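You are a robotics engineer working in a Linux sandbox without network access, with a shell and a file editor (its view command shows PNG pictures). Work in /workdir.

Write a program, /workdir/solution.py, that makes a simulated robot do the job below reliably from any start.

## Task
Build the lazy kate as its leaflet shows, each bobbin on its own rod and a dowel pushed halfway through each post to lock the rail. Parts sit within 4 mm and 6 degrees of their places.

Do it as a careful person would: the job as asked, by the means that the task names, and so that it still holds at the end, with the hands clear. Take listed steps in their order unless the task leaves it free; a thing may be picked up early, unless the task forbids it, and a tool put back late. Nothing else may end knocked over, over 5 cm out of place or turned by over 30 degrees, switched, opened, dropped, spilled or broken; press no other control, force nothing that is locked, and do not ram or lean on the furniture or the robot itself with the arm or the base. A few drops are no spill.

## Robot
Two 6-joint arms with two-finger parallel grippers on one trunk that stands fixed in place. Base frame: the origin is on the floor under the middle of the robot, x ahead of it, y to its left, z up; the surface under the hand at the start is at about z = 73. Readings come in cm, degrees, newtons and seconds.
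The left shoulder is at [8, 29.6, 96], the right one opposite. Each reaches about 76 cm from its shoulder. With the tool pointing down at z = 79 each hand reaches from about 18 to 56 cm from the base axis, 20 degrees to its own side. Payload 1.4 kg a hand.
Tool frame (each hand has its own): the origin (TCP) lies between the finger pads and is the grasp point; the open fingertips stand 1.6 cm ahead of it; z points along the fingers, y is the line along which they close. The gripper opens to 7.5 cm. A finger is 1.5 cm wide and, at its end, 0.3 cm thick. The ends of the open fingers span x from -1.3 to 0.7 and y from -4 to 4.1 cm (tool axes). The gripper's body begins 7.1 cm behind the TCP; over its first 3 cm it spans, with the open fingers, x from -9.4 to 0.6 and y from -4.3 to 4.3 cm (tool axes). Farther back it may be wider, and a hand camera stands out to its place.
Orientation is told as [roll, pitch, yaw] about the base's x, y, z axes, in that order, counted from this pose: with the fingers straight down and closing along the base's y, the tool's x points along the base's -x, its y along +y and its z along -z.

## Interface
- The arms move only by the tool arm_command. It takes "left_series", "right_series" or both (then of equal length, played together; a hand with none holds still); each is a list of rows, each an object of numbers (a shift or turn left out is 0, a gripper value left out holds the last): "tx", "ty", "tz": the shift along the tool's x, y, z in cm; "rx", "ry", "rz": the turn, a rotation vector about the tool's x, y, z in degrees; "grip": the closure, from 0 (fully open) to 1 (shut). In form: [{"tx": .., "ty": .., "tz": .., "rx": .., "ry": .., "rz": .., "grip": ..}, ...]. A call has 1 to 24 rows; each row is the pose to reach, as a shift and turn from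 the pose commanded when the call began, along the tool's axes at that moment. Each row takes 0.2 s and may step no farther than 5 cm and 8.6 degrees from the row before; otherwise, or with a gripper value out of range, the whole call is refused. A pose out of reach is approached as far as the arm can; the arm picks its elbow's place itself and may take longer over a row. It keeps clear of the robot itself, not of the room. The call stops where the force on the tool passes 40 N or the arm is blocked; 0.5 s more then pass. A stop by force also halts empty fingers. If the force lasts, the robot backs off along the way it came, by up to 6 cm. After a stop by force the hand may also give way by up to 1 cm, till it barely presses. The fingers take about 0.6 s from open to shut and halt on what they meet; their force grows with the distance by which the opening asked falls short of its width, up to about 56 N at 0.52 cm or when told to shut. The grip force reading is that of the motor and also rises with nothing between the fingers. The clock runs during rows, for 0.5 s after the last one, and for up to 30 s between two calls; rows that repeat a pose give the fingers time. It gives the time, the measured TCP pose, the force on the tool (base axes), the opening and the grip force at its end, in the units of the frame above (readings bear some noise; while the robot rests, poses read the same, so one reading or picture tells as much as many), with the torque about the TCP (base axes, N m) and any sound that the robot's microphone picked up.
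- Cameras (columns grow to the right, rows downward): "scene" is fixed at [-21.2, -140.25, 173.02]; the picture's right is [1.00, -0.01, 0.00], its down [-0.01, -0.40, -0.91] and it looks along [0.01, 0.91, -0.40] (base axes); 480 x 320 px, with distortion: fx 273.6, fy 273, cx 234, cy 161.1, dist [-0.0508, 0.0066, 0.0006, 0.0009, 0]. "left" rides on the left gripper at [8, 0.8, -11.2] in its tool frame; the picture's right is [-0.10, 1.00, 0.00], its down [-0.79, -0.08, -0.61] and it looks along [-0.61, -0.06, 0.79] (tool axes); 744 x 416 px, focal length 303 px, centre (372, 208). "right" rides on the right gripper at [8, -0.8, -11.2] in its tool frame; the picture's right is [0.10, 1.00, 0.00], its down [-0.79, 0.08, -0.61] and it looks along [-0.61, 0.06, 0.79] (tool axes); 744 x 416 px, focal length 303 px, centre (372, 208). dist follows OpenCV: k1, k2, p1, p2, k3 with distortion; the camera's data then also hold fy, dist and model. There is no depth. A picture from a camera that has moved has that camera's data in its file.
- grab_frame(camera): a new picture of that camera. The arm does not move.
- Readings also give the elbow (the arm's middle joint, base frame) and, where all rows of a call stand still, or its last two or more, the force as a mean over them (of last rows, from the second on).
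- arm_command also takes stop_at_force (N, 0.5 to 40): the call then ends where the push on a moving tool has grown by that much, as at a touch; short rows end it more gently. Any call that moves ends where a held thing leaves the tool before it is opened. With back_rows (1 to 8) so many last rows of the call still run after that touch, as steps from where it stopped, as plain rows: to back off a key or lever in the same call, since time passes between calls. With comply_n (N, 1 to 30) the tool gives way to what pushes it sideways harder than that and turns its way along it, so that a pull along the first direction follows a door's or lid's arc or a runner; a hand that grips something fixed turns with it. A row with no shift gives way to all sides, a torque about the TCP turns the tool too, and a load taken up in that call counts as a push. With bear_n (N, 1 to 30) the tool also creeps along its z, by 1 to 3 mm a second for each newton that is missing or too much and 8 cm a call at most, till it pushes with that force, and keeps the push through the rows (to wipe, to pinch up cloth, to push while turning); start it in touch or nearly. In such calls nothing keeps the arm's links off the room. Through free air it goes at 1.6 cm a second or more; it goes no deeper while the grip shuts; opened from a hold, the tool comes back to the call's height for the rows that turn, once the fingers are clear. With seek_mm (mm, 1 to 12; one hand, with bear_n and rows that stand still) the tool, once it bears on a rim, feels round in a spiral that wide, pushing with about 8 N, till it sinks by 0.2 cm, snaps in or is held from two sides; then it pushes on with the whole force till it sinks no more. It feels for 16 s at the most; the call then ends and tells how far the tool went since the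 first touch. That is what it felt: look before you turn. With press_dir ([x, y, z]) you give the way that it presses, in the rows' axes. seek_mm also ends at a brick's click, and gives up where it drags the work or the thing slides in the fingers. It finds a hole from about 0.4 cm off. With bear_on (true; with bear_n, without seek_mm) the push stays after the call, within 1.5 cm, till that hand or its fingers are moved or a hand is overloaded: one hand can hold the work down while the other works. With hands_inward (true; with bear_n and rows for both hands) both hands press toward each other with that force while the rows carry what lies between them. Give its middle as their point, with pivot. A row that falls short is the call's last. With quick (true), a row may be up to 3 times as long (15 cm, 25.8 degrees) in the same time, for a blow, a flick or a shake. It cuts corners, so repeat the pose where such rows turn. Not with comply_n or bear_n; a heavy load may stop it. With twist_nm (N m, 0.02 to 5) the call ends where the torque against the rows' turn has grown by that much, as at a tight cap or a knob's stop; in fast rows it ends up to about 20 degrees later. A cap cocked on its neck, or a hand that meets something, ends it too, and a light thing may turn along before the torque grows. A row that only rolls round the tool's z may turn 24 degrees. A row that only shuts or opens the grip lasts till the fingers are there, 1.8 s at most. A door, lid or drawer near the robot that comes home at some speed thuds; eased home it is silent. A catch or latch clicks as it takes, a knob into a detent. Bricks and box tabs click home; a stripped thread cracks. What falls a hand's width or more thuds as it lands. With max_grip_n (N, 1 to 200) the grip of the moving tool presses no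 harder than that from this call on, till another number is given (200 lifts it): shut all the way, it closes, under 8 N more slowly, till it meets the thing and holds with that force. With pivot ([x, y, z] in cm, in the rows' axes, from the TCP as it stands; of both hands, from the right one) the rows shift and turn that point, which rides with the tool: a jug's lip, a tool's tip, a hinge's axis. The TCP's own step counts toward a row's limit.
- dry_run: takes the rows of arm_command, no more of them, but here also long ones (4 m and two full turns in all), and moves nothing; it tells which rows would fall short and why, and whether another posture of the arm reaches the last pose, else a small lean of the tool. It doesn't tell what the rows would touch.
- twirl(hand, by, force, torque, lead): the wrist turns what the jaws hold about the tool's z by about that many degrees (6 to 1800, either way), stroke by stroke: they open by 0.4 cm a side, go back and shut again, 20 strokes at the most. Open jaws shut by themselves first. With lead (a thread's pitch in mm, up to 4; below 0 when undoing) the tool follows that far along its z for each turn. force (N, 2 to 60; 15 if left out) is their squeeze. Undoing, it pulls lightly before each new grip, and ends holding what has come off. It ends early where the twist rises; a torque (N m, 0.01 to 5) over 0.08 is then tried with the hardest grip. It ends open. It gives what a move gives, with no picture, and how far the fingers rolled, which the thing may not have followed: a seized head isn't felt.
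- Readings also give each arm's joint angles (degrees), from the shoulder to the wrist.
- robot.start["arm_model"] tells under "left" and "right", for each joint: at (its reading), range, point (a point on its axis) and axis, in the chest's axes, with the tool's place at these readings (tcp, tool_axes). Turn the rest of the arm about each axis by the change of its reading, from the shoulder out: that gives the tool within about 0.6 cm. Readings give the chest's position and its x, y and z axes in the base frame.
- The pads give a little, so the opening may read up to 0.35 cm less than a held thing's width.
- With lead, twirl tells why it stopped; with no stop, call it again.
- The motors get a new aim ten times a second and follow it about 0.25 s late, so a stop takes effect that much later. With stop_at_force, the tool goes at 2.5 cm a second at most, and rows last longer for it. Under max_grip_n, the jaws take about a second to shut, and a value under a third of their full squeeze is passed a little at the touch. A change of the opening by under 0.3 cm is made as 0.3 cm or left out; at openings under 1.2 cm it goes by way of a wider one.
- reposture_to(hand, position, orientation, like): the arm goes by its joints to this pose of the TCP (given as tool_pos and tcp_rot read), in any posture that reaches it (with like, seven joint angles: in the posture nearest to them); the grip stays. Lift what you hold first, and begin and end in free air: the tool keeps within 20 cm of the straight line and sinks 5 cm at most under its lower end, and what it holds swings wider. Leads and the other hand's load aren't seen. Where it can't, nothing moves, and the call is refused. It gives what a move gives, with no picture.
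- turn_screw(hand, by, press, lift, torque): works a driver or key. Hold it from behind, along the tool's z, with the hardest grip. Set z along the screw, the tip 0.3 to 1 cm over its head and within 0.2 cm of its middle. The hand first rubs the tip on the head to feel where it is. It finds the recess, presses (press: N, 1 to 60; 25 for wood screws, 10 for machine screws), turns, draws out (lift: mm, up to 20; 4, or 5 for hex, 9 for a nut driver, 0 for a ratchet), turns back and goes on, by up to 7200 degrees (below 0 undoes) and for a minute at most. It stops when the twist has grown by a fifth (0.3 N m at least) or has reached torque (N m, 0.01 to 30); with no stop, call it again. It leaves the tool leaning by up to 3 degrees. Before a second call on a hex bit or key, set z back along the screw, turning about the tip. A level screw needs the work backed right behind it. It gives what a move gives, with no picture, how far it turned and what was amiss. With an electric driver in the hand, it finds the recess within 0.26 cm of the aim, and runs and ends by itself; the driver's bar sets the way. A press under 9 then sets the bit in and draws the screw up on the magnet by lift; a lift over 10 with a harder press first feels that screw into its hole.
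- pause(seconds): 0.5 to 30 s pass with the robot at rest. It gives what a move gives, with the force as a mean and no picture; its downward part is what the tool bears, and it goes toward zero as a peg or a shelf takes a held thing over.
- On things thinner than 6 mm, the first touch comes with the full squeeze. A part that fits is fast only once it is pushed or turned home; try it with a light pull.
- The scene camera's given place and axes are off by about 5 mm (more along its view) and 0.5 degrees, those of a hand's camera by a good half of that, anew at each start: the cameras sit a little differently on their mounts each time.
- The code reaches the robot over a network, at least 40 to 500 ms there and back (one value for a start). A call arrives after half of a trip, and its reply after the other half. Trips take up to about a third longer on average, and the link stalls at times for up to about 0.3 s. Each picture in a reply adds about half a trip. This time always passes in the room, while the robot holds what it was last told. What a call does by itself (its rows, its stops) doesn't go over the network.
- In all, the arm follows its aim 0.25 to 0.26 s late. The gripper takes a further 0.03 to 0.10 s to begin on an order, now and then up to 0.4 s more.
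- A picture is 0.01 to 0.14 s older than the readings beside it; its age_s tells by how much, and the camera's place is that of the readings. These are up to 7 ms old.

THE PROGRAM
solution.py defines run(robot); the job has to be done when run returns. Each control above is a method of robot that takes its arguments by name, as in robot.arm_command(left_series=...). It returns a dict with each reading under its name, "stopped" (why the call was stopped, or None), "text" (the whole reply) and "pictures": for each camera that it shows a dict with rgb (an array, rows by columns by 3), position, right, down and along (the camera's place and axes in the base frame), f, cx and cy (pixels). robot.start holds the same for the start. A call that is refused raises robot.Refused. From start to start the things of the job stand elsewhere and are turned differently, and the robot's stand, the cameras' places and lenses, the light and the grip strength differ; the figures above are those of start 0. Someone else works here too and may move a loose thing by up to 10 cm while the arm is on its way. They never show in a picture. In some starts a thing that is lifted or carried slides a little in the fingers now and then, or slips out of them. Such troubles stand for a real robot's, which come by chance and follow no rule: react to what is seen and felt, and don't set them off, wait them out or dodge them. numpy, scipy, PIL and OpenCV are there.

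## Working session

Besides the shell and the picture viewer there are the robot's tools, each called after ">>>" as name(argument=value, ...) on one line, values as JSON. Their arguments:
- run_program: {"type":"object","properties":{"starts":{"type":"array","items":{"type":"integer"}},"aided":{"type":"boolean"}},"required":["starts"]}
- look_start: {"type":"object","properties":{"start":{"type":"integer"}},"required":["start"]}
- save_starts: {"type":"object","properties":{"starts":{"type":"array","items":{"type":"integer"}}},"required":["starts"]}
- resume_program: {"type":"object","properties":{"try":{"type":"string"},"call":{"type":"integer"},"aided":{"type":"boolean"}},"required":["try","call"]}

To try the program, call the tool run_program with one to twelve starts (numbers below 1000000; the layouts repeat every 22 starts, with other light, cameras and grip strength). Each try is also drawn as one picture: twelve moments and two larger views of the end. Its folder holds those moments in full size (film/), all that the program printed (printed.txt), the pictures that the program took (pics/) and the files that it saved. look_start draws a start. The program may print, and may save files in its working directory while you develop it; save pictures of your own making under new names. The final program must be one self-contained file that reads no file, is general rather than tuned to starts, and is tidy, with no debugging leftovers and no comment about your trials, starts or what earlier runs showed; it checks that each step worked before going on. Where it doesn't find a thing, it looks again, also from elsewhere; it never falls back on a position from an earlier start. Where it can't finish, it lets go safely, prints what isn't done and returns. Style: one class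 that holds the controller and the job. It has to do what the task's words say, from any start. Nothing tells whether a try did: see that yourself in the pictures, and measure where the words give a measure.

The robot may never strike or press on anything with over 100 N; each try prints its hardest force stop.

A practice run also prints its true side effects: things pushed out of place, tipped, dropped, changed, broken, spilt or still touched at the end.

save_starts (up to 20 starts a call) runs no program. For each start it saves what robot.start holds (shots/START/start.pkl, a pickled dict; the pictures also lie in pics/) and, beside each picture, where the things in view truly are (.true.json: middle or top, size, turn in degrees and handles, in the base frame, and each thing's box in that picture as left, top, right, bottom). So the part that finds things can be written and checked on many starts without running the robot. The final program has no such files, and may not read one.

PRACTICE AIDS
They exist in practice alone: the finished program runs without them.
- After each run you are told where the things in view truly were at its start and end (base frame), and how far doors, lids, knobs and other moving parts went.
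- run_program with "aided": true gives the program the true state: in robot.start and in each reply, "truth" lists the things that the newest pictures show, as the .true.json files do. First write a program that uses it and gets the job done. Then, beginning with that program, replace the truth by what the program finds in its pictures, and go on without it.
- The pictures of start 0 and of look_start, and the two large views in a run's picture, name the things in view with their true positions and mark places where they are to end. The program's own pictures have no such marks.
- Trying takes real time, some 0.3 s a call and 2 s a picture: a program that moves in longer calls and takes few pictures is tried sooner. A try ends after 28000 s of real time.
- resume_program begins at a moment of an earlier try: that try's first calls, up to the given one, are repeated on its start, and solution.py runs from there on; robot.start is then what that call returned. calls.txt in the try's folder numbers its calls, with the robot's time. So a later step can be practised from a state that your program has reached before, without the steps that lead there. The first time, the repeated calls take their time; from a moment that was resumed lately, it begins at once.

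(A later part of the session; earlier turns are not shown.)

```bash
cd /workdir && cat src/i_job.py
```

```text
    # ------------------------------------------------------------ joining

    def watch(self, arm, part, tools):
        """Puts the other hand's camera where it sees the joint from the side while this arm goes through some poses."""
        joints, way, mouths = joints_for(arm, np.array(tools)), part.seat[:3, 2], meeting_points(part, part.depth)
        rises = (0.1, 1, 3) if part.hosts[0] is self.base or part.through else (0.3, 2, -2, -4, -6)
        place = self.vantage(self.other(arm), [mouth + way * rise for mouth in mouths for rise in rises], (22, 26, 31, 36),
                             crossing(way, mouths.mean(0) - (tools[0] @ arm.camera)[:3, 3]),
                             [part] + without(part.hosts, [self.base]), arm_balls(arm, joints, arm.gap + 1).reshape(-1, 4),
                             arm_balls(arm, joints, arm.gap + 1, load_balls(arm)).reshape(-1, 4))
        if place:
            self.travel(place.arm, place.tool)

    def sight_hosts(self, part, views, steady=False):
        """Corrects the poses of a part's hosts. steady tells that nothing has touched them since they were surveyed."""
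        off = misfit(part)
        touching = off.height < part.depth + 0.3 and off.aside < 3
        for host in part.hosts:
            if host is self.base:
                self.sight(host, views)
                continue
            if steady:
                fit = self.fit_resting(host, views, host.frame, host.frame, host.doubt + wobble(host.middle, 0.01, 0.05 * host.lean))
                self.note('steady', host.name, round(fit.share, 2), fit.count, twist_between(host.frame, fit.frame, carry(host.frame, host.length * Z)))
                if verdict(host, fit):
                    host.frame = fit.frame
                if verdict(host, fit) is not False:
                    continue
            if touching or host.lean > 1 or self.sight(host, views) is False:
                self.sight(host, views, wobble(host.middle, 0.05, (2.5, 2.5, 0.5)))

    def survey(self, part):
        """Views a part's hosts from more and more sides, until it is sure where their mouths are."""
        for arm in self.arms:
            if arm.part:
                self.park(arm)
        for host in part.hosts:
            host.doubt = host.spread
        points = [carry(host.frame, share * host.length * Z) for host in part.hosts for share in (0.45, 0.75, 1)]
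        views = [self.look(arm) for arm in self.arms]
        while True:
            self.sight_hosts(part, views)
            doubt = mouth_doubt(part)
            self.note('SURVEY', len(views), doubt, self.truth(part.hosts[0]))
            if np.linalg.norm(doubt) < 0.035 or len(views) > 5:
                return
            view = self.view_of(points, (20, 25, 31), crossing(part.seat[:3, 2], doubt), part.hosts)
            if view is None or any(np.linalg.norm((view.frame - other.frame)[:3, 3]) < 3 for other in views):
                return
            views.append(view)

    def observe(self, arm, jolt=1.0, steady=False):
        """Updates the held part and its hosts by both cameras."""
        views = [self.look(arm), self.look(self.other(arm))]
        self.track_held(arm, views, jolt)
        self.sight_hosts(arm.part, views, steady)
        self.note('OFF', vars(misfit(arm.part)), self.truth(arm.part), '| host', self.truth(arm.part.hosts[0]), 'doubt', mouth_doubt(arm.part))

    def enter(self, arm, part, aim, stir):
        """Lines the held part up with its hosts and starts it in, circling by stir.

        A host that may stay leaning after a miss has to be surveyed anew, so there is only one attempt.
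        """
        way, in_base = -part.seat[:3, 2], part.hosts[0] is self.base
        for attempt in range(3 if part.hosts[0].lean < 1 else 1):
            self.observe(arm, 1.0, not attempt)
            self.approach(arm, aim(part.depth + 1.8), way, stop_at_force=15)
            self.observe(arm, 0.5, not attempt)
            for _ in range(5):
                self.approach(arm, aim(part.depth + 0.55), way, stop_at_force=15)
                self.observe(arm, 0.2, not attempt)
                error = cross(aim(part.depth + 0.55)[:3, 3] - arm.tool[:3, 3], way)
                self.note('ERR', error)
                if np.linalg.norm(error) < 0.12:
                    break
            self.approach(arm, aim(part.depth), way, 1.0, max(stir, 0.2 * (attempt > 0)), stop_at_force=12)
            self.observe(arm)
            if in_base and not is_entered(part):
                self.bear(arm, way, 12, seek_mm=4)
                self.observe(arm)
            if is_caught(part):
                return
            self.slide(arm, aim(part.depth + part.hover), 0.4, stop_at_force=20)
        raise RuntimeError(f'the {part.name} does not go in')

    def push_home(self, arm, part, aim, drop):
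        """Slides the held part on to where it is let go."""
        way = -part.seat[:3, 2]
        for attempt in range(5):
            if attempt % 2 and not drop:
                self.bear(arm, way, 6 + 7 * attempt)
            else:
                self.slide(arm, aim(drop or -0.15), 0.6 if part.depth > 5 else 0.3, 0.2 * (attempt > 1), stop_at_force=12)
            self.observe(arm)
            if not is_caught(part):
                self.slide(arm, aim(part.depth + part.hover), 0.4, stop_at_force=20)
                raise RuntimeError(f'the {part.name} hangs on its way in')
            if misfit(part).height - drop < (1.0 if drop else 0.17) or host_lean(part) > 4.5:
                return

    def push_through(self, arm, part, plan):
        """Slides the held part on through its host. It is straightened first and kept circling, so that it does not jam."""
        seat = aim_for(part, 0)
        for attempt in range(5):
            for height, stir in ((misfit(part).height, 0.0), (plan.drop, 0.12 + 0.03 * attempt)):
                self.slide(arm, seat @ pose(height * Z) @ plan.twin @ inverse(arm.hold), 0.3, stir, stop_at_force=12)
                self.observe(arm)
                if host_lean(part) < 1.5:
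                    seat = aim_for(part, 0)
            if abs(misfit(part).height - plan.drop) < (0.5 if plan.drop else 0.19) and host_lean(part) < 2:
                return

    def sight_seated(self, part, views):
        """Looks for a part all along its way in, but first where it was let go and on its seat. Gives the best fit."""
        last, way = part.frame, part.seat[:3, 2]
        along = np.outer(np.r_[way, 0, 0, 0], np.r_[way, 0, 0, 0])
        spread = wobble(part.seat[:3, :3] @ part.middle, 0.1, 1.5) + spread_of(0.12, 1) + 0.2 * along
        fits = []
        for frame in (last, aim_for(part, 0)):
            part.frame = frame
            start = scan_body(views, part, self.scene, carry(frame, part.middle), spread_of(0.25, 2) + 0.8 * along)
            fits.append(self.fit_resting(part, views, frame if start is None else start, frame, spread))
        best = max(fits, key=support_of)
        part.frame = best.frame
        frames = [shifted(best.frame, way * (height - misfit(part).height))
                  for height in np.arange(-2.4 * part.through, part.depth, 0.6)]
        other = max((self.fit_resting(part, views, frame, frame, spread) for frame in frames), key=support_of)
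        self.note('seated', part.name, [(round(fit.share, 2), fit.count, round(float(way @ (fit.frame - part.seat)[:3, 3]), 2)) for fit in fits + [other]])
        if support_of(other) > 1.15 * support_of(best) + 3:
            best = other
        part.found = bool(verdict(part, best))
        part.frame = part.rest = best.frame if part.found else last
        part.spread, part.doubt = spread, best.spread
        return best

    def confirm(self, part):
        """Finds out where a part that was let go has come to rest, from more sides if need be. Tells whether it is home."""
        views, way, shun = [self.look(arm) for arm in self.arms], part.seat[:3, 2], []
        while not is_clear(part, self.sight_seated(part, views)) or way @ part.doubt[:3, :3] @ way > 0.15 ** 2:
            shun += [unit(part.seat[:3, 3] - view.frame[:3, 3]) for view in views]
            view = self.view_of(extremes(part), (22, 27, 33), novelty(shun), [part]) if len(shun) < 6 else None
            if view is None:
                break
            views = views * part.found + [view]
        self.sight_hosts(part, views)
        self.note('CONFIRM', part.name, part.found, vars(misfit(part)), self.truth(part), 'axial %.2f' % np.sqrt(way @ part.doubt[:3, :3] @ way))
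        return part.found and is_home(part)

    def join(self, part, plan, stir):
        """Puts the held part on its seat, or as near as this grip allows, and lets go. Tells whether it is home."""
        arm = plan.arm

        def aim(height):
            return aim_for(part, height) @ plan.twin @ inverse(arm.hold)

        top = misfit(part).height if is_caught(part) else part.depth + part.hover
        tools = [aim(height) for height in np.linspace(top, plan.drop, 4)]
        self.make_way(arm, tools, arm.gap + 1)
        if not is_entered(part):
            self.travel(arm, tools[0])
        elif not is_caught(part):
            self.slide(arm, tools[0], 0.4, stop_at_force=20)
        self.watch(arm, part, tools + [tools[-1] @ pose((0, 0, -5))])
        if not is_entered(part):
            self.enter(arm, part, aim, stir)
        if part.through:
            self.push_through(arm, part, plan)
        else:
            self.push_home(arm, part, aim, plan.drop)
        self.let_go(arm)
        part.loose = False
        if plan.drop and not part.through:
            part.frame = aim_for(part, 0) @ plan.twin
        return self.confirm(part)

    # ------------------------------------------------------------ the job

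    def install(self, part):
        """Brings a part home, from wherever it is now."""
        trouble = RuntimeError(f'the {part.name} does not sit right')
        for attempt in range(14):
            try:
                self.search()
                if not is_entered(part) and part.hosts[0] is not self.base:
                    self.survey(part)
                home = is_home(part) and all(arm.part is not part for arm in self.arms)
                if home or self.join(part, self.fetch(part), 0.2 * (part.through or attempt > 1)):
                    settle(part)
                    return
            except RuntimeError as error:
                trouble = error
                self.note('TROUBLE', error)
        raise trouble

    def put_away(self, arm, choosy):
        """Frees a hand. A part that does not sit in its host is set down: on a free spot if choosy, else right below."""
        if not is_caught(arm.part):
            plan = self.plan_detour(arm.part, 0.6, aimless=True) if choosy else None
            if plan:
                self.set_down(arm.part, plan)
                return
            if choosy:
                self.park(arm)
            self.slide(arm, shifted(arm.tool, -(lowest(own_balls(arm)) + 1) * Z), stop_at_force=8)
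        self.let_go(arm)

    def leave(self):
        """Sets down what is still held and takes both hands away."""
        for attempt in range(4):
            for arm in sorted(self.arms, key=lambda arm: (not arm.part, -arm.tool[2, 3])):
                try:
                    if arm.part:
                        self.put_away(arm, attempt < 2)
                    self.park(arm)
                except RuntimeError as error:
                    print(f'The {arm.side} hand is not clear yet: {error}.')

    def build(self):
        """Follows the leaflet step by step, and then checks the parts that a hand may have brushed since."""
        try:
            if self.unknown:
                self.find_kit()
            for part in self.parts:
                if not part.seated:
                    self.note('STEP', part.name, self.save(part))
                    self.install(part)
            self.note('STEP', 'inspection', self.save(part))
            for part in self.parts[-5:-1]:
                if self.confirm(part):
                    settle(part)
                else:
                    part.seated = False
                    self.install(part)
            print('The lazy kate is built.')
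        except RuntimeError as error:
            print(f'Stopped because {error}. Not fitted:', ', '.join(part.name for part in self.parts if not part.seated))
        finally:
            self.leave()
```

```bash
cd /workdir && cat src/f_ctrl.py src/h_grasp.py
```

```text
class LazyKate:
    """The controller and the job. A step that does not work raises RuntimeError and is tried again."""

    def __init__(self, robot):
        self.robot = robot
        self.random = np.random.default_rng(0)
        self.left, self.right = self.arms = [make_arm(robot.start, side) for side in ('left', 'right')]
        for arm in self.arms:
            arm.foot = pose(-np.array(KIT_GUESS))
            locate(arm)
        self.board, self.table, self.leaflet = body('board', BOARD), body('table', TABLE), body('leaflet', LEAFLET)
        self.base = SimpleNamespace(name='base', solids=BASE, colour='pine', middle=1.2 * Z, frame=np.eye(4), rest=np.eye(4),
                                    seat=np.eye(4), spread=IN_FENCE, doubt=IN_FENCE, lean=0.0)
        self.steps = list_steps(self.base)
        self.parts = [part for step in self.steps for part in step]
        self.unknown = [body('unknown things', [block('room', (0, 0, 8), (70, 150, 18))])]

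    @property
    def scene(self):
        return [self.board, self.base, self.table, self.leaflet] + [part for part in self.parts if part.found]

    @property
    def missing(self):
        return [part for part in self.parts if not part.found]

    def other(self, arm):
        return self.right if arm is self.left else self.left

    # ------------------------------------------------------------ moving

    def command(self, arm, rows, **options):
        """Sends rows to one arm and takes in the readings. Gives the reason of a stop, if any."""
        try:
            reply = self.robot.arm_command(**{arm.side + '_series': rows}, **options)
        except self.robot.Refused as refusal:
            raise RuntimeError(f'a move was refused: {refusal}') from refusal
        for each in self.arms:
            each.gap = reply[each.side + '_finger_gap']
            follow(each, read_pose(reply, each.side))
        self.trace(arm, rows, options, reply)
        for each in self.arms:
            if each.part and not grips_width(each, each.width):
                part, each.part = each.part, None
                part.found = False
                raise RuntimeError(f'the {part.name} slipped from the {each.side} hand')
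        return reply['stopped']

    def play(self, arm, postures, rest=1, **options):
        """Runs through true postures, one a row, or more rows where a step is too long for one."""
        aims = [reading_for(arm, joints) for joints in postures]
        aims += aims[-1:] * rest
        for _ in range(12):
            rows, at = [], arm.read
            while aims and len(rows) < 24:
                twist = twist_between(at, aims[0], at[:3, 3])
                count = int(max(np.linalg.norm(twist[:3]) / 4.5, np.linalg.norm(twist[3:]) / 8)) + 1
                at = aims.pop(0) if count == 1 else twisted(at, twist / count, at[:3, 3])
                step = inverse(arm.read) @ at
                rows.append(dict(zip(('tx', 'ty', 'tz', 'rx', 'ry', 'rz'), np.r_[step[:3, 3], turn_of(step)].tolist())))
            stopped = self.command(arm, rows, **options)
            if stopped or not aims:
                return stopped
        return 'the way is too long'

    def slide(self, arm, tool, step=0.6, stir=0.0, **options):
        """Moves the tool in a straight line, or circling round that line by stir."""
        start = arm.tool
        twist = twist_between(start, tool, start[:3, 3])
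        count = max(int(np.ceil(max(np.linalg.norm(twist[:3]), np.linalg.norm(twist[3:]) / 2.5) / step)), 22 if stir else 1)
        shifts = stirring(count, stir, unit(twist[:3]))
        tools = [shifted(twisted(start, twist * (k + 1) / count, start[:3, 3]), shifts[k]) for k in range(count)]
        return self.play(arm, joints_for(arm, np.array(tools)), **options)

    def approach(self, arm, tool, way, beyond=0.0, stir=0.0, **options):
        """Backs off and comes up to a pose along a way: the joints' friction then leaves the same error each time."""
        marks = [-1.0, -1.5, -1.4, -1.1, -0.85, -0.6, -0.4, -0.2, 0.0]
        shifts = [way * mark for mark in marks]
        if stir:
            shifts += [way * 0.2, *(np.linspace(0.4, beyond - 0.15, 30)[:, None] * way + stirring(30, stir, way)), way * beyond]
        else:
            shifts += [way * mark for mark in np.linspace(0, beyond, int(beyond / 0.2) + 1)[1:]]
        return self.play(arm, joints_for(arm, np.array([shifted(tool, shift) for shift in shifts])), rest=0, **options)

    def bear(self, arm, way, force, **options):
        """Pushes along a way with a force."""
        return self.command(arm, [{}] * 6, bear_n=force, press_dir=(way @ arm.tool[:3, :3]).tolist(), **options)

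    def set_gap(self, arm, gap, force=200):
        if abs(gap - arm.gap) > 0.2:
            self.command(arm, [{'grip': float(np.clip(1 - gap / FULL_GAP, 0, 1))}], max_grip_n=force)

    def room_for(self, arm, joints, gap, skip=(), load=None):
        """For each posture, the clearance of an arm, and of a load, from the things and from postures that proved barred."""
        things = without(self.scene, [*skip, arm.part]) + self.unknown + [body('trunk', TRUNK, arm.foot)]
        barred = [np.linalg.norm((joints - posture) * JOINT_LEVERS, axis=-1) - 2 for posture in arm.barred]
        return np.min([clearance(arm_balls(arm, joints, gap, load), things)] + barred, 0)

    def waypoints(self, arm, ends, count):
        """Postures that may lead from one to another: backed off, raised, and a number at random between the two."""
        tools = tool_at(arm, ends)
        lifts = np.array([(0, -a, -b, a + b - c, 0, 0) for a, b, c in ((8, 0, 0), (18, 0, 8), (30, -8, 15))])
        raised = ends[:, None] + lifts
        near = [shifted(tool @ pose((0, 0, -back)), rise * Z) for tool in tools for back in (0, 4, 9) for rise in (0, 4, 8, 14)]
        joints = np.vstack([*raised, raised.mean(0), joints_for(arm, np.array(near))])
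        if count:
            between = tool_at(arm, ends[0] + self.random.uniform(-0.1, 1.1, (count, 1)) * (ends[1] - ends[0]))
            between[:, :3, 3] += self.random.uniform((-14, -8, 0), (8, 8, 18), (count, 3))
            joints = np.vstack([joints, joints_for(arm, between)]) + self.random.normal(0, 5, (len(joints) + count, 6))
        return joints[(joint_room(arm.linkage, joints) > 5) & (tool_at(arm, joints)[:, 2, 3] < 42)]

    def find_route(self, arm, goal):
        """Postures on a free way to a goal, or None. Passing near things or low between the loose parts counts as a risk."""
        load, ends, others = load_balls(arm), np.array([arm.joints, goal]), own_balls(self.other(arm))

        def measure(joints):
            balls = arm_balls(arm, joints, arm.gap, load)
            room = np.minimum(self.room_for(arm, joints, arm.gap, load=load), ball_clearance(balls, others) - 2.5)
            return room, lowest(balls), tool_at(arm, joints)[:, :3, 3]

        end_room, end_height, end_places = measure(ends)

        def risk(joints):
            room, height, places = measure(joints)
            away = places[:, None] - end_places
            gained = (room[:, None] - end_room + 0.3) / (0.2 * np.linalg.norm(away, axis=-1) + 0.01)
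            leeway = np.maximum(gained.max(1), (room - 1) / 1.5)
            climb = (end_height - 4 + 0.8 * np.linalg.norm(away[..., :2], axis=-1)).min(1)
            low = height < np.minimum(climb, LOOSE_HEIGHT)
            return np.where(leeway > 0.1, 80 * np.maximum(1 - leeway, 0) ** 2 + 50 * low, np.inf)

        nodes, known, path = ends, {}, None
        for count, bearable in ((0, 12), (30, 30), (60, 60), (120, np.inf)):
            nodes = np.vstack([nodes, self.waypoints(arm, ends, count)])
            risks = risk(nodes)
            nodes, risks = nodes[np.isfinite(risks)], risks[np.isfinite(risks)]
            path, worst = cheapest_path(nodes, risks, risk, known)
            if worst < bearable:
                break
        self.note('route', arm.side, count, round(worst, 1), path and len(path))
        return nodes[path] if path else None

    def paced(self, arm, route):
        """A route as postures one row apart, which lie closer together where it is tight."""
        postures = []
        for start, end in zip(route, route[1:]):
            fine = np.linspace(start, end, int(np.linalg.norm((end - start) * JOINT_LEVERS) / 0.5) + 2)
            tools = tool_at(arm, fine)
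            room = self.room_for(arm, fine[::4], arm.gap, load=load_balls(arm)).repeat(4)[:len(fine) - 1]
            shifts = np.linalg.norm(np.diff(tools[:, :3, 3], axis=0), axis=1)
            turns = np.degrees(np.linalg.norm(np.diff(tools[:, :3, :3], axis=0), axis=(1, 2)) / np.sqrt(2))
            rows = np.r_[0, np.cumsum(np.maximum(shifts, turns / 1.8) / np.clip(0.8 + 0.55 * room, 1.0, 3.6))]
            marks = np.linspace(0, rows[-1], int(rows[-1]) + 2)[1:]
            postures += [start + (end - start) * share for share in np.interp(marks, rows, np.linspace(0, 1, len(rows)))]
        return postures

    def travel(self, arm, tool, may_park=True):
        """Takes the tool to a pose by a free way, if need be after parking the other arm."""
        goal = joints_for(arm, tool)
        if np.abs(goal - arm.joints).max() < 0.2:
            return
        route = self.find_route(arm, goal)
        if route is None and may_park and not self.other(arm).part:
            self.park(self.other(arm))
            route = self.find_route(arm, goal)
        if route is None:
            raise RuntimeError(f'there is no free way for the {arm.side} arm')
        postures = self.paced(arm, route)
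        stopped = self.play(arm, postures, rest=2)
        if stopped or np.linalg.norm(arm.tool[:3, 3] - tool[:3, 3]) > 2.5:
            reached = np.argmin(np.linalg.norm((postures - arm.joints) * JOINT_LEVERS, axis=1))
            arm.barred.append(postures[min(reached + 2, len(postures) - 1)])
            raise RuntimeError(f'the {arm.side} arm did not arrive: {stopped}')

    def park(self, arm):
        side = 1 if arm is self.left else -1
        home = arm.foot @ pose((28, 34 * side, 102), tool_axes(15, -10 * side))
        if np.linalg.norm(arm.tool[:3, 3] - home[:3, 3]) > 2:
            self.travel(arm, home, may_park=False)

    def make_way(self, arm, tools, gap):
        """Parks the other arm if it stands near some poses of this one."""
        balls = arm_balls(arm, joints_for(arm, np.array(tools)), gap, load_balls(arm))
        if ball_clearance(balls, own_balls(self.other(arm))).min() < 5:
            self.park(self.other(arm))

    # ------------------------------------------------------------ gripping

    def rate_grips(self, arm, part, grips, frame, path, play):
        """Scores of grips, by the part's twins, with the part at a pose and shifted along a path."""
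        tools = (frame @ part.twins @ grips.poses[:, None]).reshape(-1, 4, 4)
        gaps = np.minimum(grips.widths + play, FULL_GAP).repeat(len(part.twins))
        stations = [tools, tools @ pose((0, 0, -2.5)), tools @ pose((0, 0, -5))] + [pose(shift) @ tools for shift in path]
        alive, score = np.arange(len(tools)), np.zeros(len(tools))
        slack = np.full(len(tools), 25.0)
        for station in stations:
            joints = joints_for(arm, station[alive])
            slack[alive] = np.minimum(slack[alive], joint_room(arm.linkage, joints))
            score[alive] -= np.abs(joints[:, 4]) / 60 / len(stations)
            alive = alive[slack[alive] > grips.slack]
        for station in stations:
            if len(alive):
                joints = joints_for(arm, station[alive])
                room = self.room_for(arm, joints, gaps[alive], [part])
                score[alive] += np.minimum(room, 1.5) * 2 / len(stations)
                alive = alive[room > grips.margin]
        if len(alive):
            shut = grips.widths.repeat(len(part.twins))[alive]
            alive = alive[self.room_for(arm, joints_for(arm, tools[alive]), shut, [part]) > grips.margin - 0.1]
        result = np.full(len(tools), -np.inf)
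        result[alive] = (score + slack / 12)[alive]
        return result.reshape(len(grips.poses), -1)

    def choices(self, part, leeway):
        """For each arm the grips that it may use on a part: only the present one while the part is held."""
        for arm in self.arms:
            if arm.part is part:
                return [(arm, loosened(grip_table([(inverse(arm.hold), arm.width, 0.0)], -0.15, 1.5), leeway))]
        return [(arm, loosened(part.grips, leeway)) for arm in self.arms]

    def rate_start(self, arm, part, grips):
        if arm.part is part:
            return np.where(np.arange(len(part.twins)) == 0, 0.0, -np.inf)[None]
        path = [] if is_entered(part) else [part.lift * Z]
        scores = self.rate_grips(arm, part, grips, part.frame, path, TAKING_PLAY) + grips.merits[:, None]
        tools = part.frame @ part.twins @ grips.poses[:, None]
        for failed in part.failures:
            scores -= 0.8 * np.exp(-(np.linalg.norm((tools - failed) * (3, 3, 3, 1), axis=(2, 3)) / 2) ** 2)
        return scores

    def rate_seat(self, arm, part, grips):
        """Scores of grips, by drops and twins, for sliding a part onto its seat."""
        way, top = part.seat[:3, 2], misfit(part).height if is_caught(part) else part.depth + part.hover
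        return np.array([self.rate_grips(arm, part, grips, aim_for(part, drop), [way * (top - drop) * share for share in (0.3, 1)],
                                         LEAVING_PLAY) - 0.4 * drop for drop in part.drops])

    def plan_direct(self, part, leeway):
        """The best way to bring a part to its seat in one grip, or None."""
        plans = []
        for arm, grips in self.choices(part, leeway):
            starts, seats = self.rate_start(arm, part, grips), self.rate_seat(arm, part, grips)
            if is_entered(part):
                alike = [nearest_twin(part, part.seat, part.frame @ twin) for twin in part.twins]
                nearer = np.array(part.drops) < max(misfit(part).height - 1.0, part.drops[0] + 0.01)
                total = starts + seats[:, :, alike] + np.where(nearer, 0, -20 if arm.part else -np.inf)[:, None, None]
                drop, kind, first = np.unravel_index(np.argmax(total), total.shape)
                last = alike[first]
            else:
                total = starts.max(1)[:, None] + seats
                drop, kind, last = np.unravel_index(np.argmax(total), total.shape)
                first = np.argmax(starts[kind])
            plans.append(SimpleNamespace(score=total.max(), arm=arm, grip=part.twins[first] @ grips.poses[kind],
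                                         width=grips.widths[kind], twin=part.twins[last] @ inverse(part.twins[first]),
                                         drop=part.drops[drop], stop=None))
        best = max(plans, key=lambda plan: plan.score)
        return best if np.isfinite(best.score) else None

    def free_stops(self, part):
        """Poses in which a part could be set down on the mat, clear of everything."""
        balls, things = shape_balls(part.solids), without(self.scene, [part])
        raised = [body('', BOARD[1:])] + without(things, [self.board, self.table])
        level = [frame for up in part.ups if np.abs(up).max() == 1 for frame in resting_poses(part, up, 30)]
        stops = np.array([shifted(frame, (x, y, 0)) for x in (-15, -9, 0, 10, 16) for y in range(-36, 37, 6) for frame in level])
        return stops[clearance(place_balls(stops, balls), raised) > 2.5]

    def plan_detour(self, part, leeway, aimless=False):
        """The best way to set a part down so that it can be taken anew, or None; aimless, to set it down anywhere."""
        starts = [(arm, grips, self.rate_start(arm, part, grips)) for arm, grips in self.choices(part, leeway)]
        if not any(np.isfinite(start).any() for _, _, start in starts):
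            return None
        stops, anew, plans = self.free_stops(part), loosened(part.grips, leeway), []
        seats = [self.rate_seat(arm, part, anew).max((0, 2)) + anew.merits for arm in self.arms]
        for stop in stops[self.random.permutation(len(stops))[:40]]:
            scores = {arm.side: self.rate_grips(arm, part, anew, stop, [3 * Z], TAKING_PLAY) for arm in self.arms}
            onward = 0.0 if aimless else max((scores[arm.side].max(1) + seat).max() for arm, seat in zip(self.arms, seats))
            for arm, grips, start in starts:
                placing = (self.rate_grips(arm, part, grips, shifted(stop, 0.3 * Z), [3 * Z], LEAVING_PLAY) if arm.part
                           else scores[arm.side])
                total = start.max(1)[:, None] + placing
                kind, last = np.unravel_index(np.argmax(total), total.shape)
                first = np.argmax(start[kind])
                steady = -3 * (part.round and abs(stop[2, 2]) < 0.5)
                plans.append(SimpleNamespace(score=total.max() + onward + steady, arm=arm, width=grips.widths[kind],
                                             grip=part.twins[first] @ grips.poses[kind],
                                             stop=stop @ part.twins[last] @ inverse(part.twins[first])))
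        return max((plan for plan in plans if np.isfinite(plan.score)), key=lambda plan: plan.score, default=None)

    def plan(self, part):
        """How to go on with a part: in one grip if that can be done, and with as much room as can be had."""
        plan = (self.plan_direct(part, 0) or self.plan_direct(part, 0.2) or self.plan_detour(part, 0.1)
                or self.plan_direct(part, 0.45) or self.plan_detour(part, 0.45) or self.plan_detour(part, 0.6, aimless=True))
        if plan is None:
            part.found = any(arm.part is part for arm in self.arms)
            raise RuntimeError(f'no hand can get at the {part.name}')
        return plan

    def still_there(self, part, view):
        """Checks a part, and the loose ones next to it, against a view. Tells whether all are about where they were.

        A long part that was moved along itself still shows much of its outline, so more of it is asked for.
        """
        before, middle = part.frame, carry(part.frame, part.middle)
        for other in [part] + without(self.parts, [part]):
            near = np.linalg.norm(carry(other.frame, other.middle) - middle) < 12 + other.span / 2
            if other is part or near and other.found and other.loose and other.alarms < 3:
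                least = 0.85 - 0.1 * other.alarms if other is part and part.loose and part.span > 20 else 0.0
                if self.sight(other, [view], SHIFTED, least) is False:
                    other.found, other.alarms = False, other.alarms + 1
        return not self.missing and np.linalg.norm(twist_between(before, part.frame, middle)[:3]) < 1.0

    def take(self, part, plan):
        """Grips a part, and lifts it unless it is on its way in. Tells whether that worked."""
        arm, gap, entered = plan.arm, min(plan.width + TAKING_PLAY, FULL_GAP), is_entered(part)

        def short_by(distance):
            return part.frame @ plan.grip @ pose((0, 0, -distance))

        part.failures.append(short_by(0))
        self.make_way(arm, [short_by(6), short_by(0), shifted(short_by(0), 5 * Z)], gap)
        self.set_gap(arm, min(gap, arm.gap))
        self.travel(arm, short_by(5.5))
        self.set_gap(arm, gap)
        if not self.still_there(part, self.look(arm)):
            return False
        self.slide(arm, short_by(2.5), 1.0)
        if self.still_there(part, self.look(arm)):
            self.slide(arm, short_by(0), stop_at_force=15)
            miss = carry(inverse(arm.tool), short_by(0)[:3, 3])
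            self.note('miss', miss)
            if 0.25 < np.hypot(miss[0], miss[2]) < 1:
                self.slide(arm, short_by(0), stop_at_force=15)
            self.set_gap(arm, 0, part.force)
            if grips_width(arm, plan.width):
                arm.part, arm.width = part, plan.width
                part.failures.pop()
                set_hold(arm, pinched(arm.tool, part.frame, plan.grip), 0.15, 2.0)
                if not entered:
                    self.slide(arm, shifted(arm.tool, part.lift * Z))
                self.track_held(arm, [self.look(arm)])
                return True
            self.note('GRIP FAILED', arm.gap, plan.width)
            self.set_gap(arm, gap)
        self.slide(arm, arm.tool @ pose((0, 0, -4)), 0.8)
        return False

    def let_go(self, arm):
        arm.part = None
        self.set_gap(arm, arm.gap + LEAVING_PLAY)
        self.slide(arm, arm.tool @ pose((0, 0, -5)), 0.8)

    def set_down(self, part, plan):
        """Lays the held part on the mat."""
        arm = plan.arm
        self.make_way(arm, [plan.stop @ inverse(arm.hold)], arm.gap)
        self.travel(arm, shifted(plan.stop, 3 * Z) @ inverse(arm.hold))
        self.track_held(arm, [self.look(arm)])
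        self.slide(arm, shifted(plan.stop, -0.1 * Z) @ inverse(arm.hold), 0.3, stop_at_force=8)
        self.let_go(arm)
        part.frame = part.rest = shifted(plan.stop, (part.frame - plan.stop)[:3, 3] * (1, 1, 0))
        part.spread, part.loose = LYING, True
        self.still_there(part, self.look(arm))

    def fetch(self, part):
        """Gets a part into a hand in a grip that can seat it. Gives the plan for that."""
        for _ in range(10):
            self.search()
            plan = self.plan(part)
            self.note('PLAN', part.name, plan.arm.side, round(plan.score, 1), 'grip', plan.grip[:3, 3], 'toolz', (part.frame @ plan.grip)[:3, 2], 'drop', getattr(plan, 'drop', None), 'stop', None if plan.stop is None else plan.stop[:3, 2:].T)
            if plan.arm.part is not part:
                if not self.take(part, plan) or plan.stop is None:
                    continue
            if plan.stop is None:
                return plan
            self.set_down(part, plan)
        raise RuntimeError(f'the {part.name} could not be picked up')
```

```bash
cd /workdir && cat src/a_geom.py src/b_model.py src/e_errors.py dbg.py
```

```text
"""Builds the lazy kate with two soft arms, guided by their hand cameras.

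Lengths are in cm and angles in degrees. Poses are 4 x 4 matrices. The kit's frame has its origin on the mat
under the middle of the base, with x towards the leaflet, y to the left and z up.
"""
from types import SimpleNamespace

import cv2
import numpy as np
from scipy.sparse.csgraph import dijkstra
from scipy.spatial.transform import Rotation

X, Y, Z = np.eye(3)


# ---------------------------------------------------------------- poses

def turn(vector):
    """Rotation matrix of a rotation vector in degrees."""
    return cv2.Rodrigues(np.radians(np.asarray(vector, float)))[0]


def turn_of(matrix):
    """Rotation vector, in degrees, of a rotation matrix or of a pose."""
    return Rotation.from_matrix(matrix[:3, :3]).as_rotvec(degrees=True)


def pose(place=(0, 0, 0), axes=None):
    result = np.eye(4)
    result[:3, 3] = place
    if axes is not None:
        result[:3, :3] = axes
    return result


def inverse(frame):
    return pose(-frame[:3, :3].T @ frame[:3, 3], frame[:3, :3].T)


def carry(frame, points):
    return np.asarray(points, float) @ frame[:3, :3].T + frame[:3, 3]


def shifted(frame, shift):
    return pose(frame[:3, 3] + shift, frame[:3, :3])


def twisted(frame, twist, centre):
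    """The frame after a shift (twist[:3]) and a turn (twist[3:]) about a point."""
    axes = turn(twist[3:])
    return pose(centre + twist[:3] - axes @ centre, axes) @ frame


def twist_between(start, end, centre):
    """The twist about a point that brings one frame to another."""
    motion = end @ inverse(start)
    return np.r_[carry(motion, centre) - centre, turn_of(motion)]


def unit(vectors):
    return vectors / np.maximum(np.linalg.norm(vectors, axis=-1, keepdims=True), 1e-9)


def cross(a, b):
    return a[..., [1, 2, 0]] * b[..., [2, 0, 1]] - a[..., [2, 0, 1]] * b[..., [1, 2, 0]]


def angle_between(a, b):
    return float(np.degrees(np.arccos(np.clip(unit(a) @ unit(b), -1, 1))))


# ---------------------------------------------------------------- the kit's shapes

COLOURS = {
    'mat': (116, 135, 152), 'table': (160, 108, 72), 'pine': (225, 172, 100), 'walnut': (100, 60, 38),
    'leather': (115, 68, 50), 'cherry': (195, 115, 70), 'steel': (130, 112, 96), 'maple': (220, 195, 140),
    'red': (140, 38, 36), 'yellow': (180, 150, 28), 'blue': (36, 52, 112), 'black': (50, 50, 51),
    'ring': (150, 125, 70), 'paper': (235, 228, 210), 'hole': (60, 42, 26), 'room': (200, 188, 175),
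}


def block(colour, centre, size, bevel=0.0, axes=None, edges=True):
    return SimpleNamespace(kind='block', colour=colour, frame=pose(centre, axes), half=np.array(size) / 2,
                           bevel=bevel, edges=edges)


def cylinder(colour, centre, diameter, length, bevel=0.0, axes=None, edges=True):
    solid = block(colour, centre, (diameter, diameter, length), bevel, axes, edges)
    solid.kind = 'cylinder'
    return solid


def hole(centre, size, axes=None):
    """The mouth of a hole in a face: round for one size, else rectangular."""
    half = np.r_[np.broadcast_to(size, 2), 0] / 2
    return SimpleNamespace(kind='slot' if np.ndim(size) else 'bore', colour='hole', frame=pose(centre, axes),
                           half=half, bevel=0.0, edges=True)


def body(name, solids, frame=None):
    return SimpleNamespace(name=name, solids=solids, frame=np.eye(4) if frame is None else frame)


def without(things, unwanted):
    return [thing for thing in things if not any(thing is other for other in unwanted)]


FLIP = turn((180, 0, 0))
BASE_TOP = 2.4
ROW_X = 1.2
POST_Y = 12.8
ROD_Y = 7.0
CROSS_HOLE = 14.7
GUIDE_HOLE = (-3.7, -3.5)
PEG_HOLE = (-3.5, 10.0)
POST_STANDS = [(0, 26), (0, 35)]
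ROD_STANDS = [(10, 24), (10, 30.5), (10, 37)]
WASHER_STANDS = [(-10, 23), (-10, 30.5), (-10, 38)]
DOWEL_STANDS = [(-12.5, -24), (-12.5, -30)]
GUIDE_STAND = (10, -37)
PEG_STAND = (-11, -37)
RAIL_STAND = (-14, 0)

BASE = [block('pine', (0, 0, 1.2), (11.2, 31, 2.4)),
        *[hole((ROW_X, y, BASE_TOP), (1.42, 1.82)) for y in (-POST_Y, POST_Y)],
        *[hole((ROW_X, y, BASE_TOP), 0.78) for y in (-ROD_Y, 0, ROD_Y)],
        hole((*GUIDE_HOLE, BASE_TOP), (0.83, 1.23)), hole((*PEG_HOLE, BASE_TOP), 1.03)]
BOARD = [block('mat', (9, 0, -0.45), (58, 86, 0.9)),
         block('pine', (-6.05, 0, 0.3), (0.7, 18.6, 0.6)),
         *[block('pine', (0, y, 0.3), (6.7, 0.75, 0.6)) for y in (-15.97, 15.97)],
         *[block('pine', (x, y, 1.0), (2.9, 3.3, 2.0)) for x, y in POST_STANDS],
         *[block('pine', (x, y, 1.5), (2.3, 2.3, 3.0)) for x, y in ROD_STANDS],
         block('pine', (*GUIDE_STAND, 0.85), (2.3, 2.7, 1.7)),
         block('pine', (*PEG_STAND, 0.85), (2.5, 2.5, 1.7)), hole((*PEG_STAND, 1.7), 1.1),
         *[block('pine', (x + dx, y, 0.72), (0.8, 1.9, 1.44), edges=False) for x, y in DOWEL_STANDS for dx in (-2, 2)],
         *[block('pine', (x, y, 0.4), (2.2, 2.2, 0.8), edges=False) for x, y in WASHER_STANDS],
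         *[block('pine', (RAIL_STAND[0], y, 0.4), (3.6, 0.8, 0.8), edges=False) for y in (-10, 10)]]
POST = [block('walnut', (0, 0, 0.9), (1.4, 1.8, 1.8)), block('walnut', (0, 0, 7.4), (2.38, 2.78, 11.2), 0.15),
        block('walnut', (0, 0, 14.6), (1.42, 1.8, 3.2), 0.03), block('walnut', (0, 0, 16.3), (1.05, 1.45, 0.2), 0.02),
        *[hole((0.7 * side, 0, CROSS_HOLE), 0.78, turn((0, 90 * side, 0))) for side in (-1, 1)]]
ROD = [cylinder('steel', (0, 0, 7.5), 0.78, 15, 0.2)]
WASHER = [cylinder('leather', (0, 0, 0.25), 4.18, 0.5), hole((0, 0, 0.5), 0.95), hole((0, 0, 0), 0.95, FLIP)]
DOWEL = [cylinder('cherry', (0, 0, 3.2), 0.7, 6.4, 0.1)]
RAIL = [block('pine', (0, 0, 0.6), (3, 30, 1.2)),
        *[hole((0, y, z), size, axes) for z, axes in ((1.2, None), (0, FLIP)) for y, size in
          ((-POST_Y, (1.49, 1.88)), (-ROD_Y, 1.06), (0, 1.06), (ROD_Y, 1.06), (POST_Y, (1.49, 1.88)))]]
GUIDE = [block('maple', (0, 0, 0.75), (0.8, 1.2, 1.5)), block('maple', (0, 0, 4.05), (1.38, 1.8, 5.1), 0.15),
         cylinder('ring', (0, 0, 7.55), 1.8, 0.25, axes=turn((0, 90, 0)), edges=False)]
PEG = [cylinder('black', (0, 0, 0.8), 0.97, 1.6, 0.1), cylinder('black', (0, 0, 2.15), 1.38, 1.3, 0.1),
       cylinder('black', (0, 0, 3.7), 2.18, 2.0, 0.3)]


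def bobbin_shape(colour):
    return [cylinder('maple', (0, 0, 0.25), 5.58, 0.5), cylinder(colour, (0, 0, 5), 4.82, 9, 0.5),
            cylinder('maple', (0, 0, 9.75), 5.58, 0.5), hole((0, 0, 10), 0.85), hole((0, 0, 0), 0.85, FLIP)]


TABLE = [block('table', (18.5, 0, -2.4), (79, 126, 3), edges=False), block('room', (0, 75, 30), (120, 20, 80), edges=False)]
LEAFLET = [block('paper', (28.1, 0, 13.25), (0.6, 42, 32.6), axes=turn((0, 35.6, 0)), edges=False)]
TRUNK = [block('black', (1, 0, 70), (26, 92, 40)), block('black', (-2, 0, 120), (10, 10, 70)),
         *[cylinder('black', (7, y, 94), 10.4, 12) for y in (-30, 30)]]
KIT_GUESS = (44, 3, 73.9)
LOOSE_HEIGHT = 11.0


# ---------------------------------------------------------------- where an arm truly is

# An arm's errors, six numbers each: its foot's pose, joint offsets, flex, backlash, passing joint errors,
# the tool's pose on the wrist, and the pose of the held part in the fingers.
FOOT, JOINT_TERMS, PASSING, BEND, HOLD = slice(0, 6), slice(6, 30), slice(24, 30), slice(30, 36), slice(36, 42)
ERROR_SPREAD = np.array([[3, 3, 2, 1.2, 1.2, 3], [2.5] * 6, [0.01, 0.15, 0.2, 0.5, 0.5, 0.3], [0.1] * 6,
                         [0.08, 0.08, 0.1, 0.15, 0.15, 0.15], [0.25, 0.25, 0.25, 0.4, 0.4, 0.4], [0.01] * 6]).ravel()
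USUAL_TERMS = np.array([[0] * 6, [0, 0.12, 0.15, 0.6, 0.6, 0], [-0.1] * 6, [0] * 6], float)
PICTURE_NOISE = spread_of(0.02, 0.05)


def read_pose(reply, side):
    axes = Rotation.from_euler('xyz', reply[side + '_tcp_rot'], degrees=True).as_matrix()
    return pose(reply[side + '_tool_pos'], axes @ TOOL_DOWN)


def make_arm(start, side):
    linkage = make_linkage(start['arm_model'][side], np.array(start['chest position']))
    read = read_pose(start, side)
    camera = inverse(read) @ make_view(start['pictures'][side]).frame
    arm = SimpleNamespace(side=side, linkage=linkage, read=read, read_joints=backward(linkage, read),
                          read_camera=camera, camera=camera, gap=start[side + '_finger_gap'], sense=np.zeros(6),
                          foot=np.eye(4), terms=USUAL_TERMS.copy(), bend=np.eye(4), hold=np.eye(4), part=None,
                          width=0.0, spread=np.diag(ERROR_SPREAD ** 2), barred=[])
    locate(arm)
    return arm


def error_factors(arm, joints):
    """What each of the joint terms is multiplied by in a posture."""
    return np.array([np.ones(6), sag_torques(*forward(arm.linkage, joints)[1:]), arm.sense, np.ones(6)])


def locate(arm):
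    """Works out the true joints and tool pose from the readings, and carries the held part along."""
    arm.joints = arm.read_joints + (arm.terms * error_factors(arm, arm.read_joints)).sum(0)
    arm.tool = tool_at(arm, arm.joints)
    if arm.part:
        arm.part.frame = arm.tool @ arm.hold


def tool_at(arm, joints):
    return arm.foot @ forward(arm.linkage, joints)[0] @ arm.bend


def joints_for(arm, tools):
    return backward(arm.linkage, inverse(arm.foot) @ tools @ inverse(arm.bend))


def reading_for(arm, joints):
    """The pose that the tool would read in a true posture."""
    guess = joints - arm.joints + arm.read_joints
    return forward(arm.linkage, joints - (arm.terms * error_factors(arm, guess)).sum(0))[0]


def follow(arm, read):
    """Takes in a new reading. The farther the arm went, the less is left of its passing errors."""
    joints = backward(arm.linkage, read)
    step = joints - arm.read_joints
    arm.read, arm.read_joints, arm.sense = read, joints, np.clip(arm.sense + step / 0.2, -1, 1)
    keep = np.ones(len(ERROR_SPREAD))
    keep[PASSING] = np.exp(-np.abs(step).sum() / 60 - np.minimum(np.abs(step), 1) / 8)
    arm.terms[3] *= keep[PASSING]
    arm.spread = arm.spread * np.outer(keep, keep) + np.diag((1 - keep ** 2) * ERROR_SPREAD ** 2)
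    locate(arm)


def error_slopes(arm, centre, of_arm=1.0, of_hold=0.0):
    """The twist about a point that each error gives the tool (of_arm) and a part within the fingers (of_hold)."""
    def screws(points, axes):
        return np.hstack([np.radians(cross(axes, centre - points)), axes]).T

    def free(frame):
        return np.hstack([np.vstack([frame[:3, :3], np.zeros((3, 3))]), screws(frame[:3, 3], frame[:3, :3].T)])

    points, axes = forward(arm.linkage, arm.joints)[1:]
    joints = screws(carry(arm.foot, points), axes @ arm.foot[:3, :3].T)
    own = np.hstack([free(np.eye(4)), *[joints * factor for factor in error_factors(arm, arm.read_joints)],
                     free(arm.tool)])
    return np.hstack([of_arm * own, of_hold * free(arm.tool)])


def absorb(arm, slopes, twist, prior, posterior, trust=0.15):
    """Kalman update of an arm's errors by a fit that went from a prior to a posterior spread and found a twist."""
    seen = trust * (np.linalg.inv(posterior) - np.linalg.inv(prior))
    soften = np.linalg.inv(np.eye(6) + seen @ PICTURE_NOISE)
    seen, pull = soften @ seen, trust * soften @ np.linalg.solve(posterior, twist)
    gain = arm.spread @ slopes.T @ np.linalg.inv(np.eye(6) + seen @ slopes @ arm.spread @ slopes.T)
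    step = gain @ pull
    spread = arm.spread - gain @ seen @ slopes @ arm.spread
    arm.spread = (spread + spread.T) / 2
    arm.terms += step[JOINT_TERMS].reshape(4, 6)
    arm.foot = twisted(arm.foot, step[FOOT], np.zeros(3))
    arm.bend = arm.bend @ twisted(np.eye(4), step[BEND], np.zeros(3))
    arm.hold = twisted(arm.hold, step[HOLD], np.zeros(3))
    locate(arm)


def hold_spread(shift, angle):
    """How a part may move between the pads, which nearly fix it in three ways of the six."""
    return spread_of((shift, 0.04, shift), (1.0, angle, 1.0))


def set_hold(arm, frame, shift, angle):
    """Takes the held part to lie at a pose, give or take a shift and an angle."""
    arm.hold, arm.part.frame = inverse(arm.tool) @ frame, frame
    arm.spread[HOLD], arm.spread[:, HOLD] = 0, 0
    arm.spread[HOLD, HOLD] = hold_spread(shift, angle)


def grips_width(arm, width):
    """Whether the fingers' gap fits a thing of that width."""
    return width - 0.5 < arm.gap < width + 0.35


def load_balls(arm):
    """Balls that fill the held part, in the tool's frame. None for an empty hand."""
    return place_balls(arm.hold, shape_balls(arm.part.solids)) if arm.part else None


def arm_balls(arm, joints, gap, load=None):
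    """Balls that cover an arm, and a load, in each of some true postures."""
    tools, points, _ = forward(arm.linkage, joints)
    tools = arm.foot @ tools @ arm.bend
    groups = [place_balls(tools, hand_balls(gap)), link_balls(carry(arm.foot, points))]
    return np.concatenate(groups if load is None else groups + [place_balls(tools, load)], -2)


def own_balls(arm):
    return arm_balls(arm, arm.joints, arm.gap, load_balls(arm))


import pickle, time, traceback, os, zlib
np.set_printoptions(precision=2, suppress=True, linewidth=250, legacy='1.25')
class Rec:
    def __init__(s, robot): s.r=robot; s.start=robot.start; s.Refused=robot.Refused; s.n=0; s.truth=robot.start.get('truth'); s.pics=0; s.states=[]; s.t=0
    def __getattr__(s, name):
        f=getattr(s.r,name)
        def g(**kw):
            rep=f(**kw); s.n+=1; s.t=rep.get('time',s.t)
            if name=='grab_frame': s.pics+=1
            if rep.get('truth'): s.truth=rep['truth']
            return rep
        return g
OUT=open('notes.txt','w')
def _fmt(a):
    if isinstance(a,dict): return ' '.join(f'{k}={v:.2f}' for k,v in a.items())
    return a
def _note(self,*a): print(f'[{self.robot.n}]',*map(_fmt,a),file=OUT,flush=True)
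def _trace(self,arm,rows,options,r):
    s=arm.side
    extra=[l for l in r['text'].split('\n') if l.strip() and not any(l.startswith(k) for k in ('time','left_','right_','chest','truth','  ','left joints','right joints'))]
    self.note(f"t={r['time']} {s} n={len(rows)} {({a:b for a,b in options.items() if a!='press_dir'} or '')} tool={arm.tool[:3,3]} F={r[s+'_wrist_force']} gap={arm.gap}",*(['STOP',r['stopped']] if r['stopped'] else []), ' | '.join(extra)[:400])
def _truth(self,part):
    T=self.robot.truth
    if not T: return ''
    T=T['things'] if isinstance(T,dict) else T
    c=inverse(self.left.foot)[:3,3]; K=np.array([41.5 if c[0]<44 else 46.5,round((c[1]-3)/5)*5+3,73.9])
    key={'base':'kate base','rod':'steel','post':'post','rail':'top rail','peg':'tension peg'}.get(part.name,part.name.split()[0]+(' plying' if 'bobbin' in part.name else ''))
    m=carry(part.frame,part.middle); L=[(np.array(t['centre'])-K,t['tilt']) for t in T if key in t['name'] and not (part.name=='rail' and 0)]
    if not L: return 'est %s'%m
    p,tl=min(L,key=lambda e:np.linalg.norm(e[0]-m)); return f'est {m} true {p} tilt {tl}'
def _save(self,part):
    r=self.robot; self.robot=None; name=f'ck_{r.n}.pkl'
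    pickle.dump(dict(vars(self)),open(name,'wb')); self.robot=r; return f'{name} t={r.t} cpu={time.process_time():.0f}'
_look=LazyKate.look
def _look2(self,arm):
    v=_look(self,arm); r=self.robot
    if hasattr(r,'states'): r.states.append(dict(n=r.n,pic=r.pics,side=arm.side,frame=v.frame,hidden=zlib.compress(np.packbits(v.hidden).tobytes()),parts=[(p.frame,p.found) for p in self.parts],base=self.base.frame,tool=arm.tool,gap=arm.gap))
    return v
LazyKate.note=_note; LazyKate.trace=_trace; LazyKate.truth=_truth; LazyKate.save=_save; LazyKate.look=_look2
def restore(robot,path):
    k=LazyKate.__new__(LazyKate); vars(k).update(pickle.load(open(path,'rb'))); k.robot=robot
    k.table.solids=TABLE; k.board.solids=BOARD; k.base.solids=BASE; k.leaflet.solids=LEAFLET
    k.base.doubt=IN_FENCE; k.base.lean=0.0
    for a in k.arms: a.barred=getattr(a,'barred',[])
    fresh=[p for s in list_steps(k.base) for p in s]
    for p,f in zip(k.parts,fresh): vars(p).update(KINDS[p.name]); p.seat=f.seat; [setattr(p,a,b) for a,b in vars(f).items() if not hasattr(p,a)]
    return k
def main(robot): LazyKate(robot).build()
def run(robot):
    rec=Rec(robot); t0=time.time(); c0=time.process_time()
    try: main(rec)
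    except Exception: traceback.print_exc(file=OUT); print(traceback.format_exc()[-900:])
    pickle.dump(rec.states,open('states.pkl','wb'))
    print('calls',rec.n,'real',round(time.time()-t0),'cpu',round(time.process_time()-c0))
```

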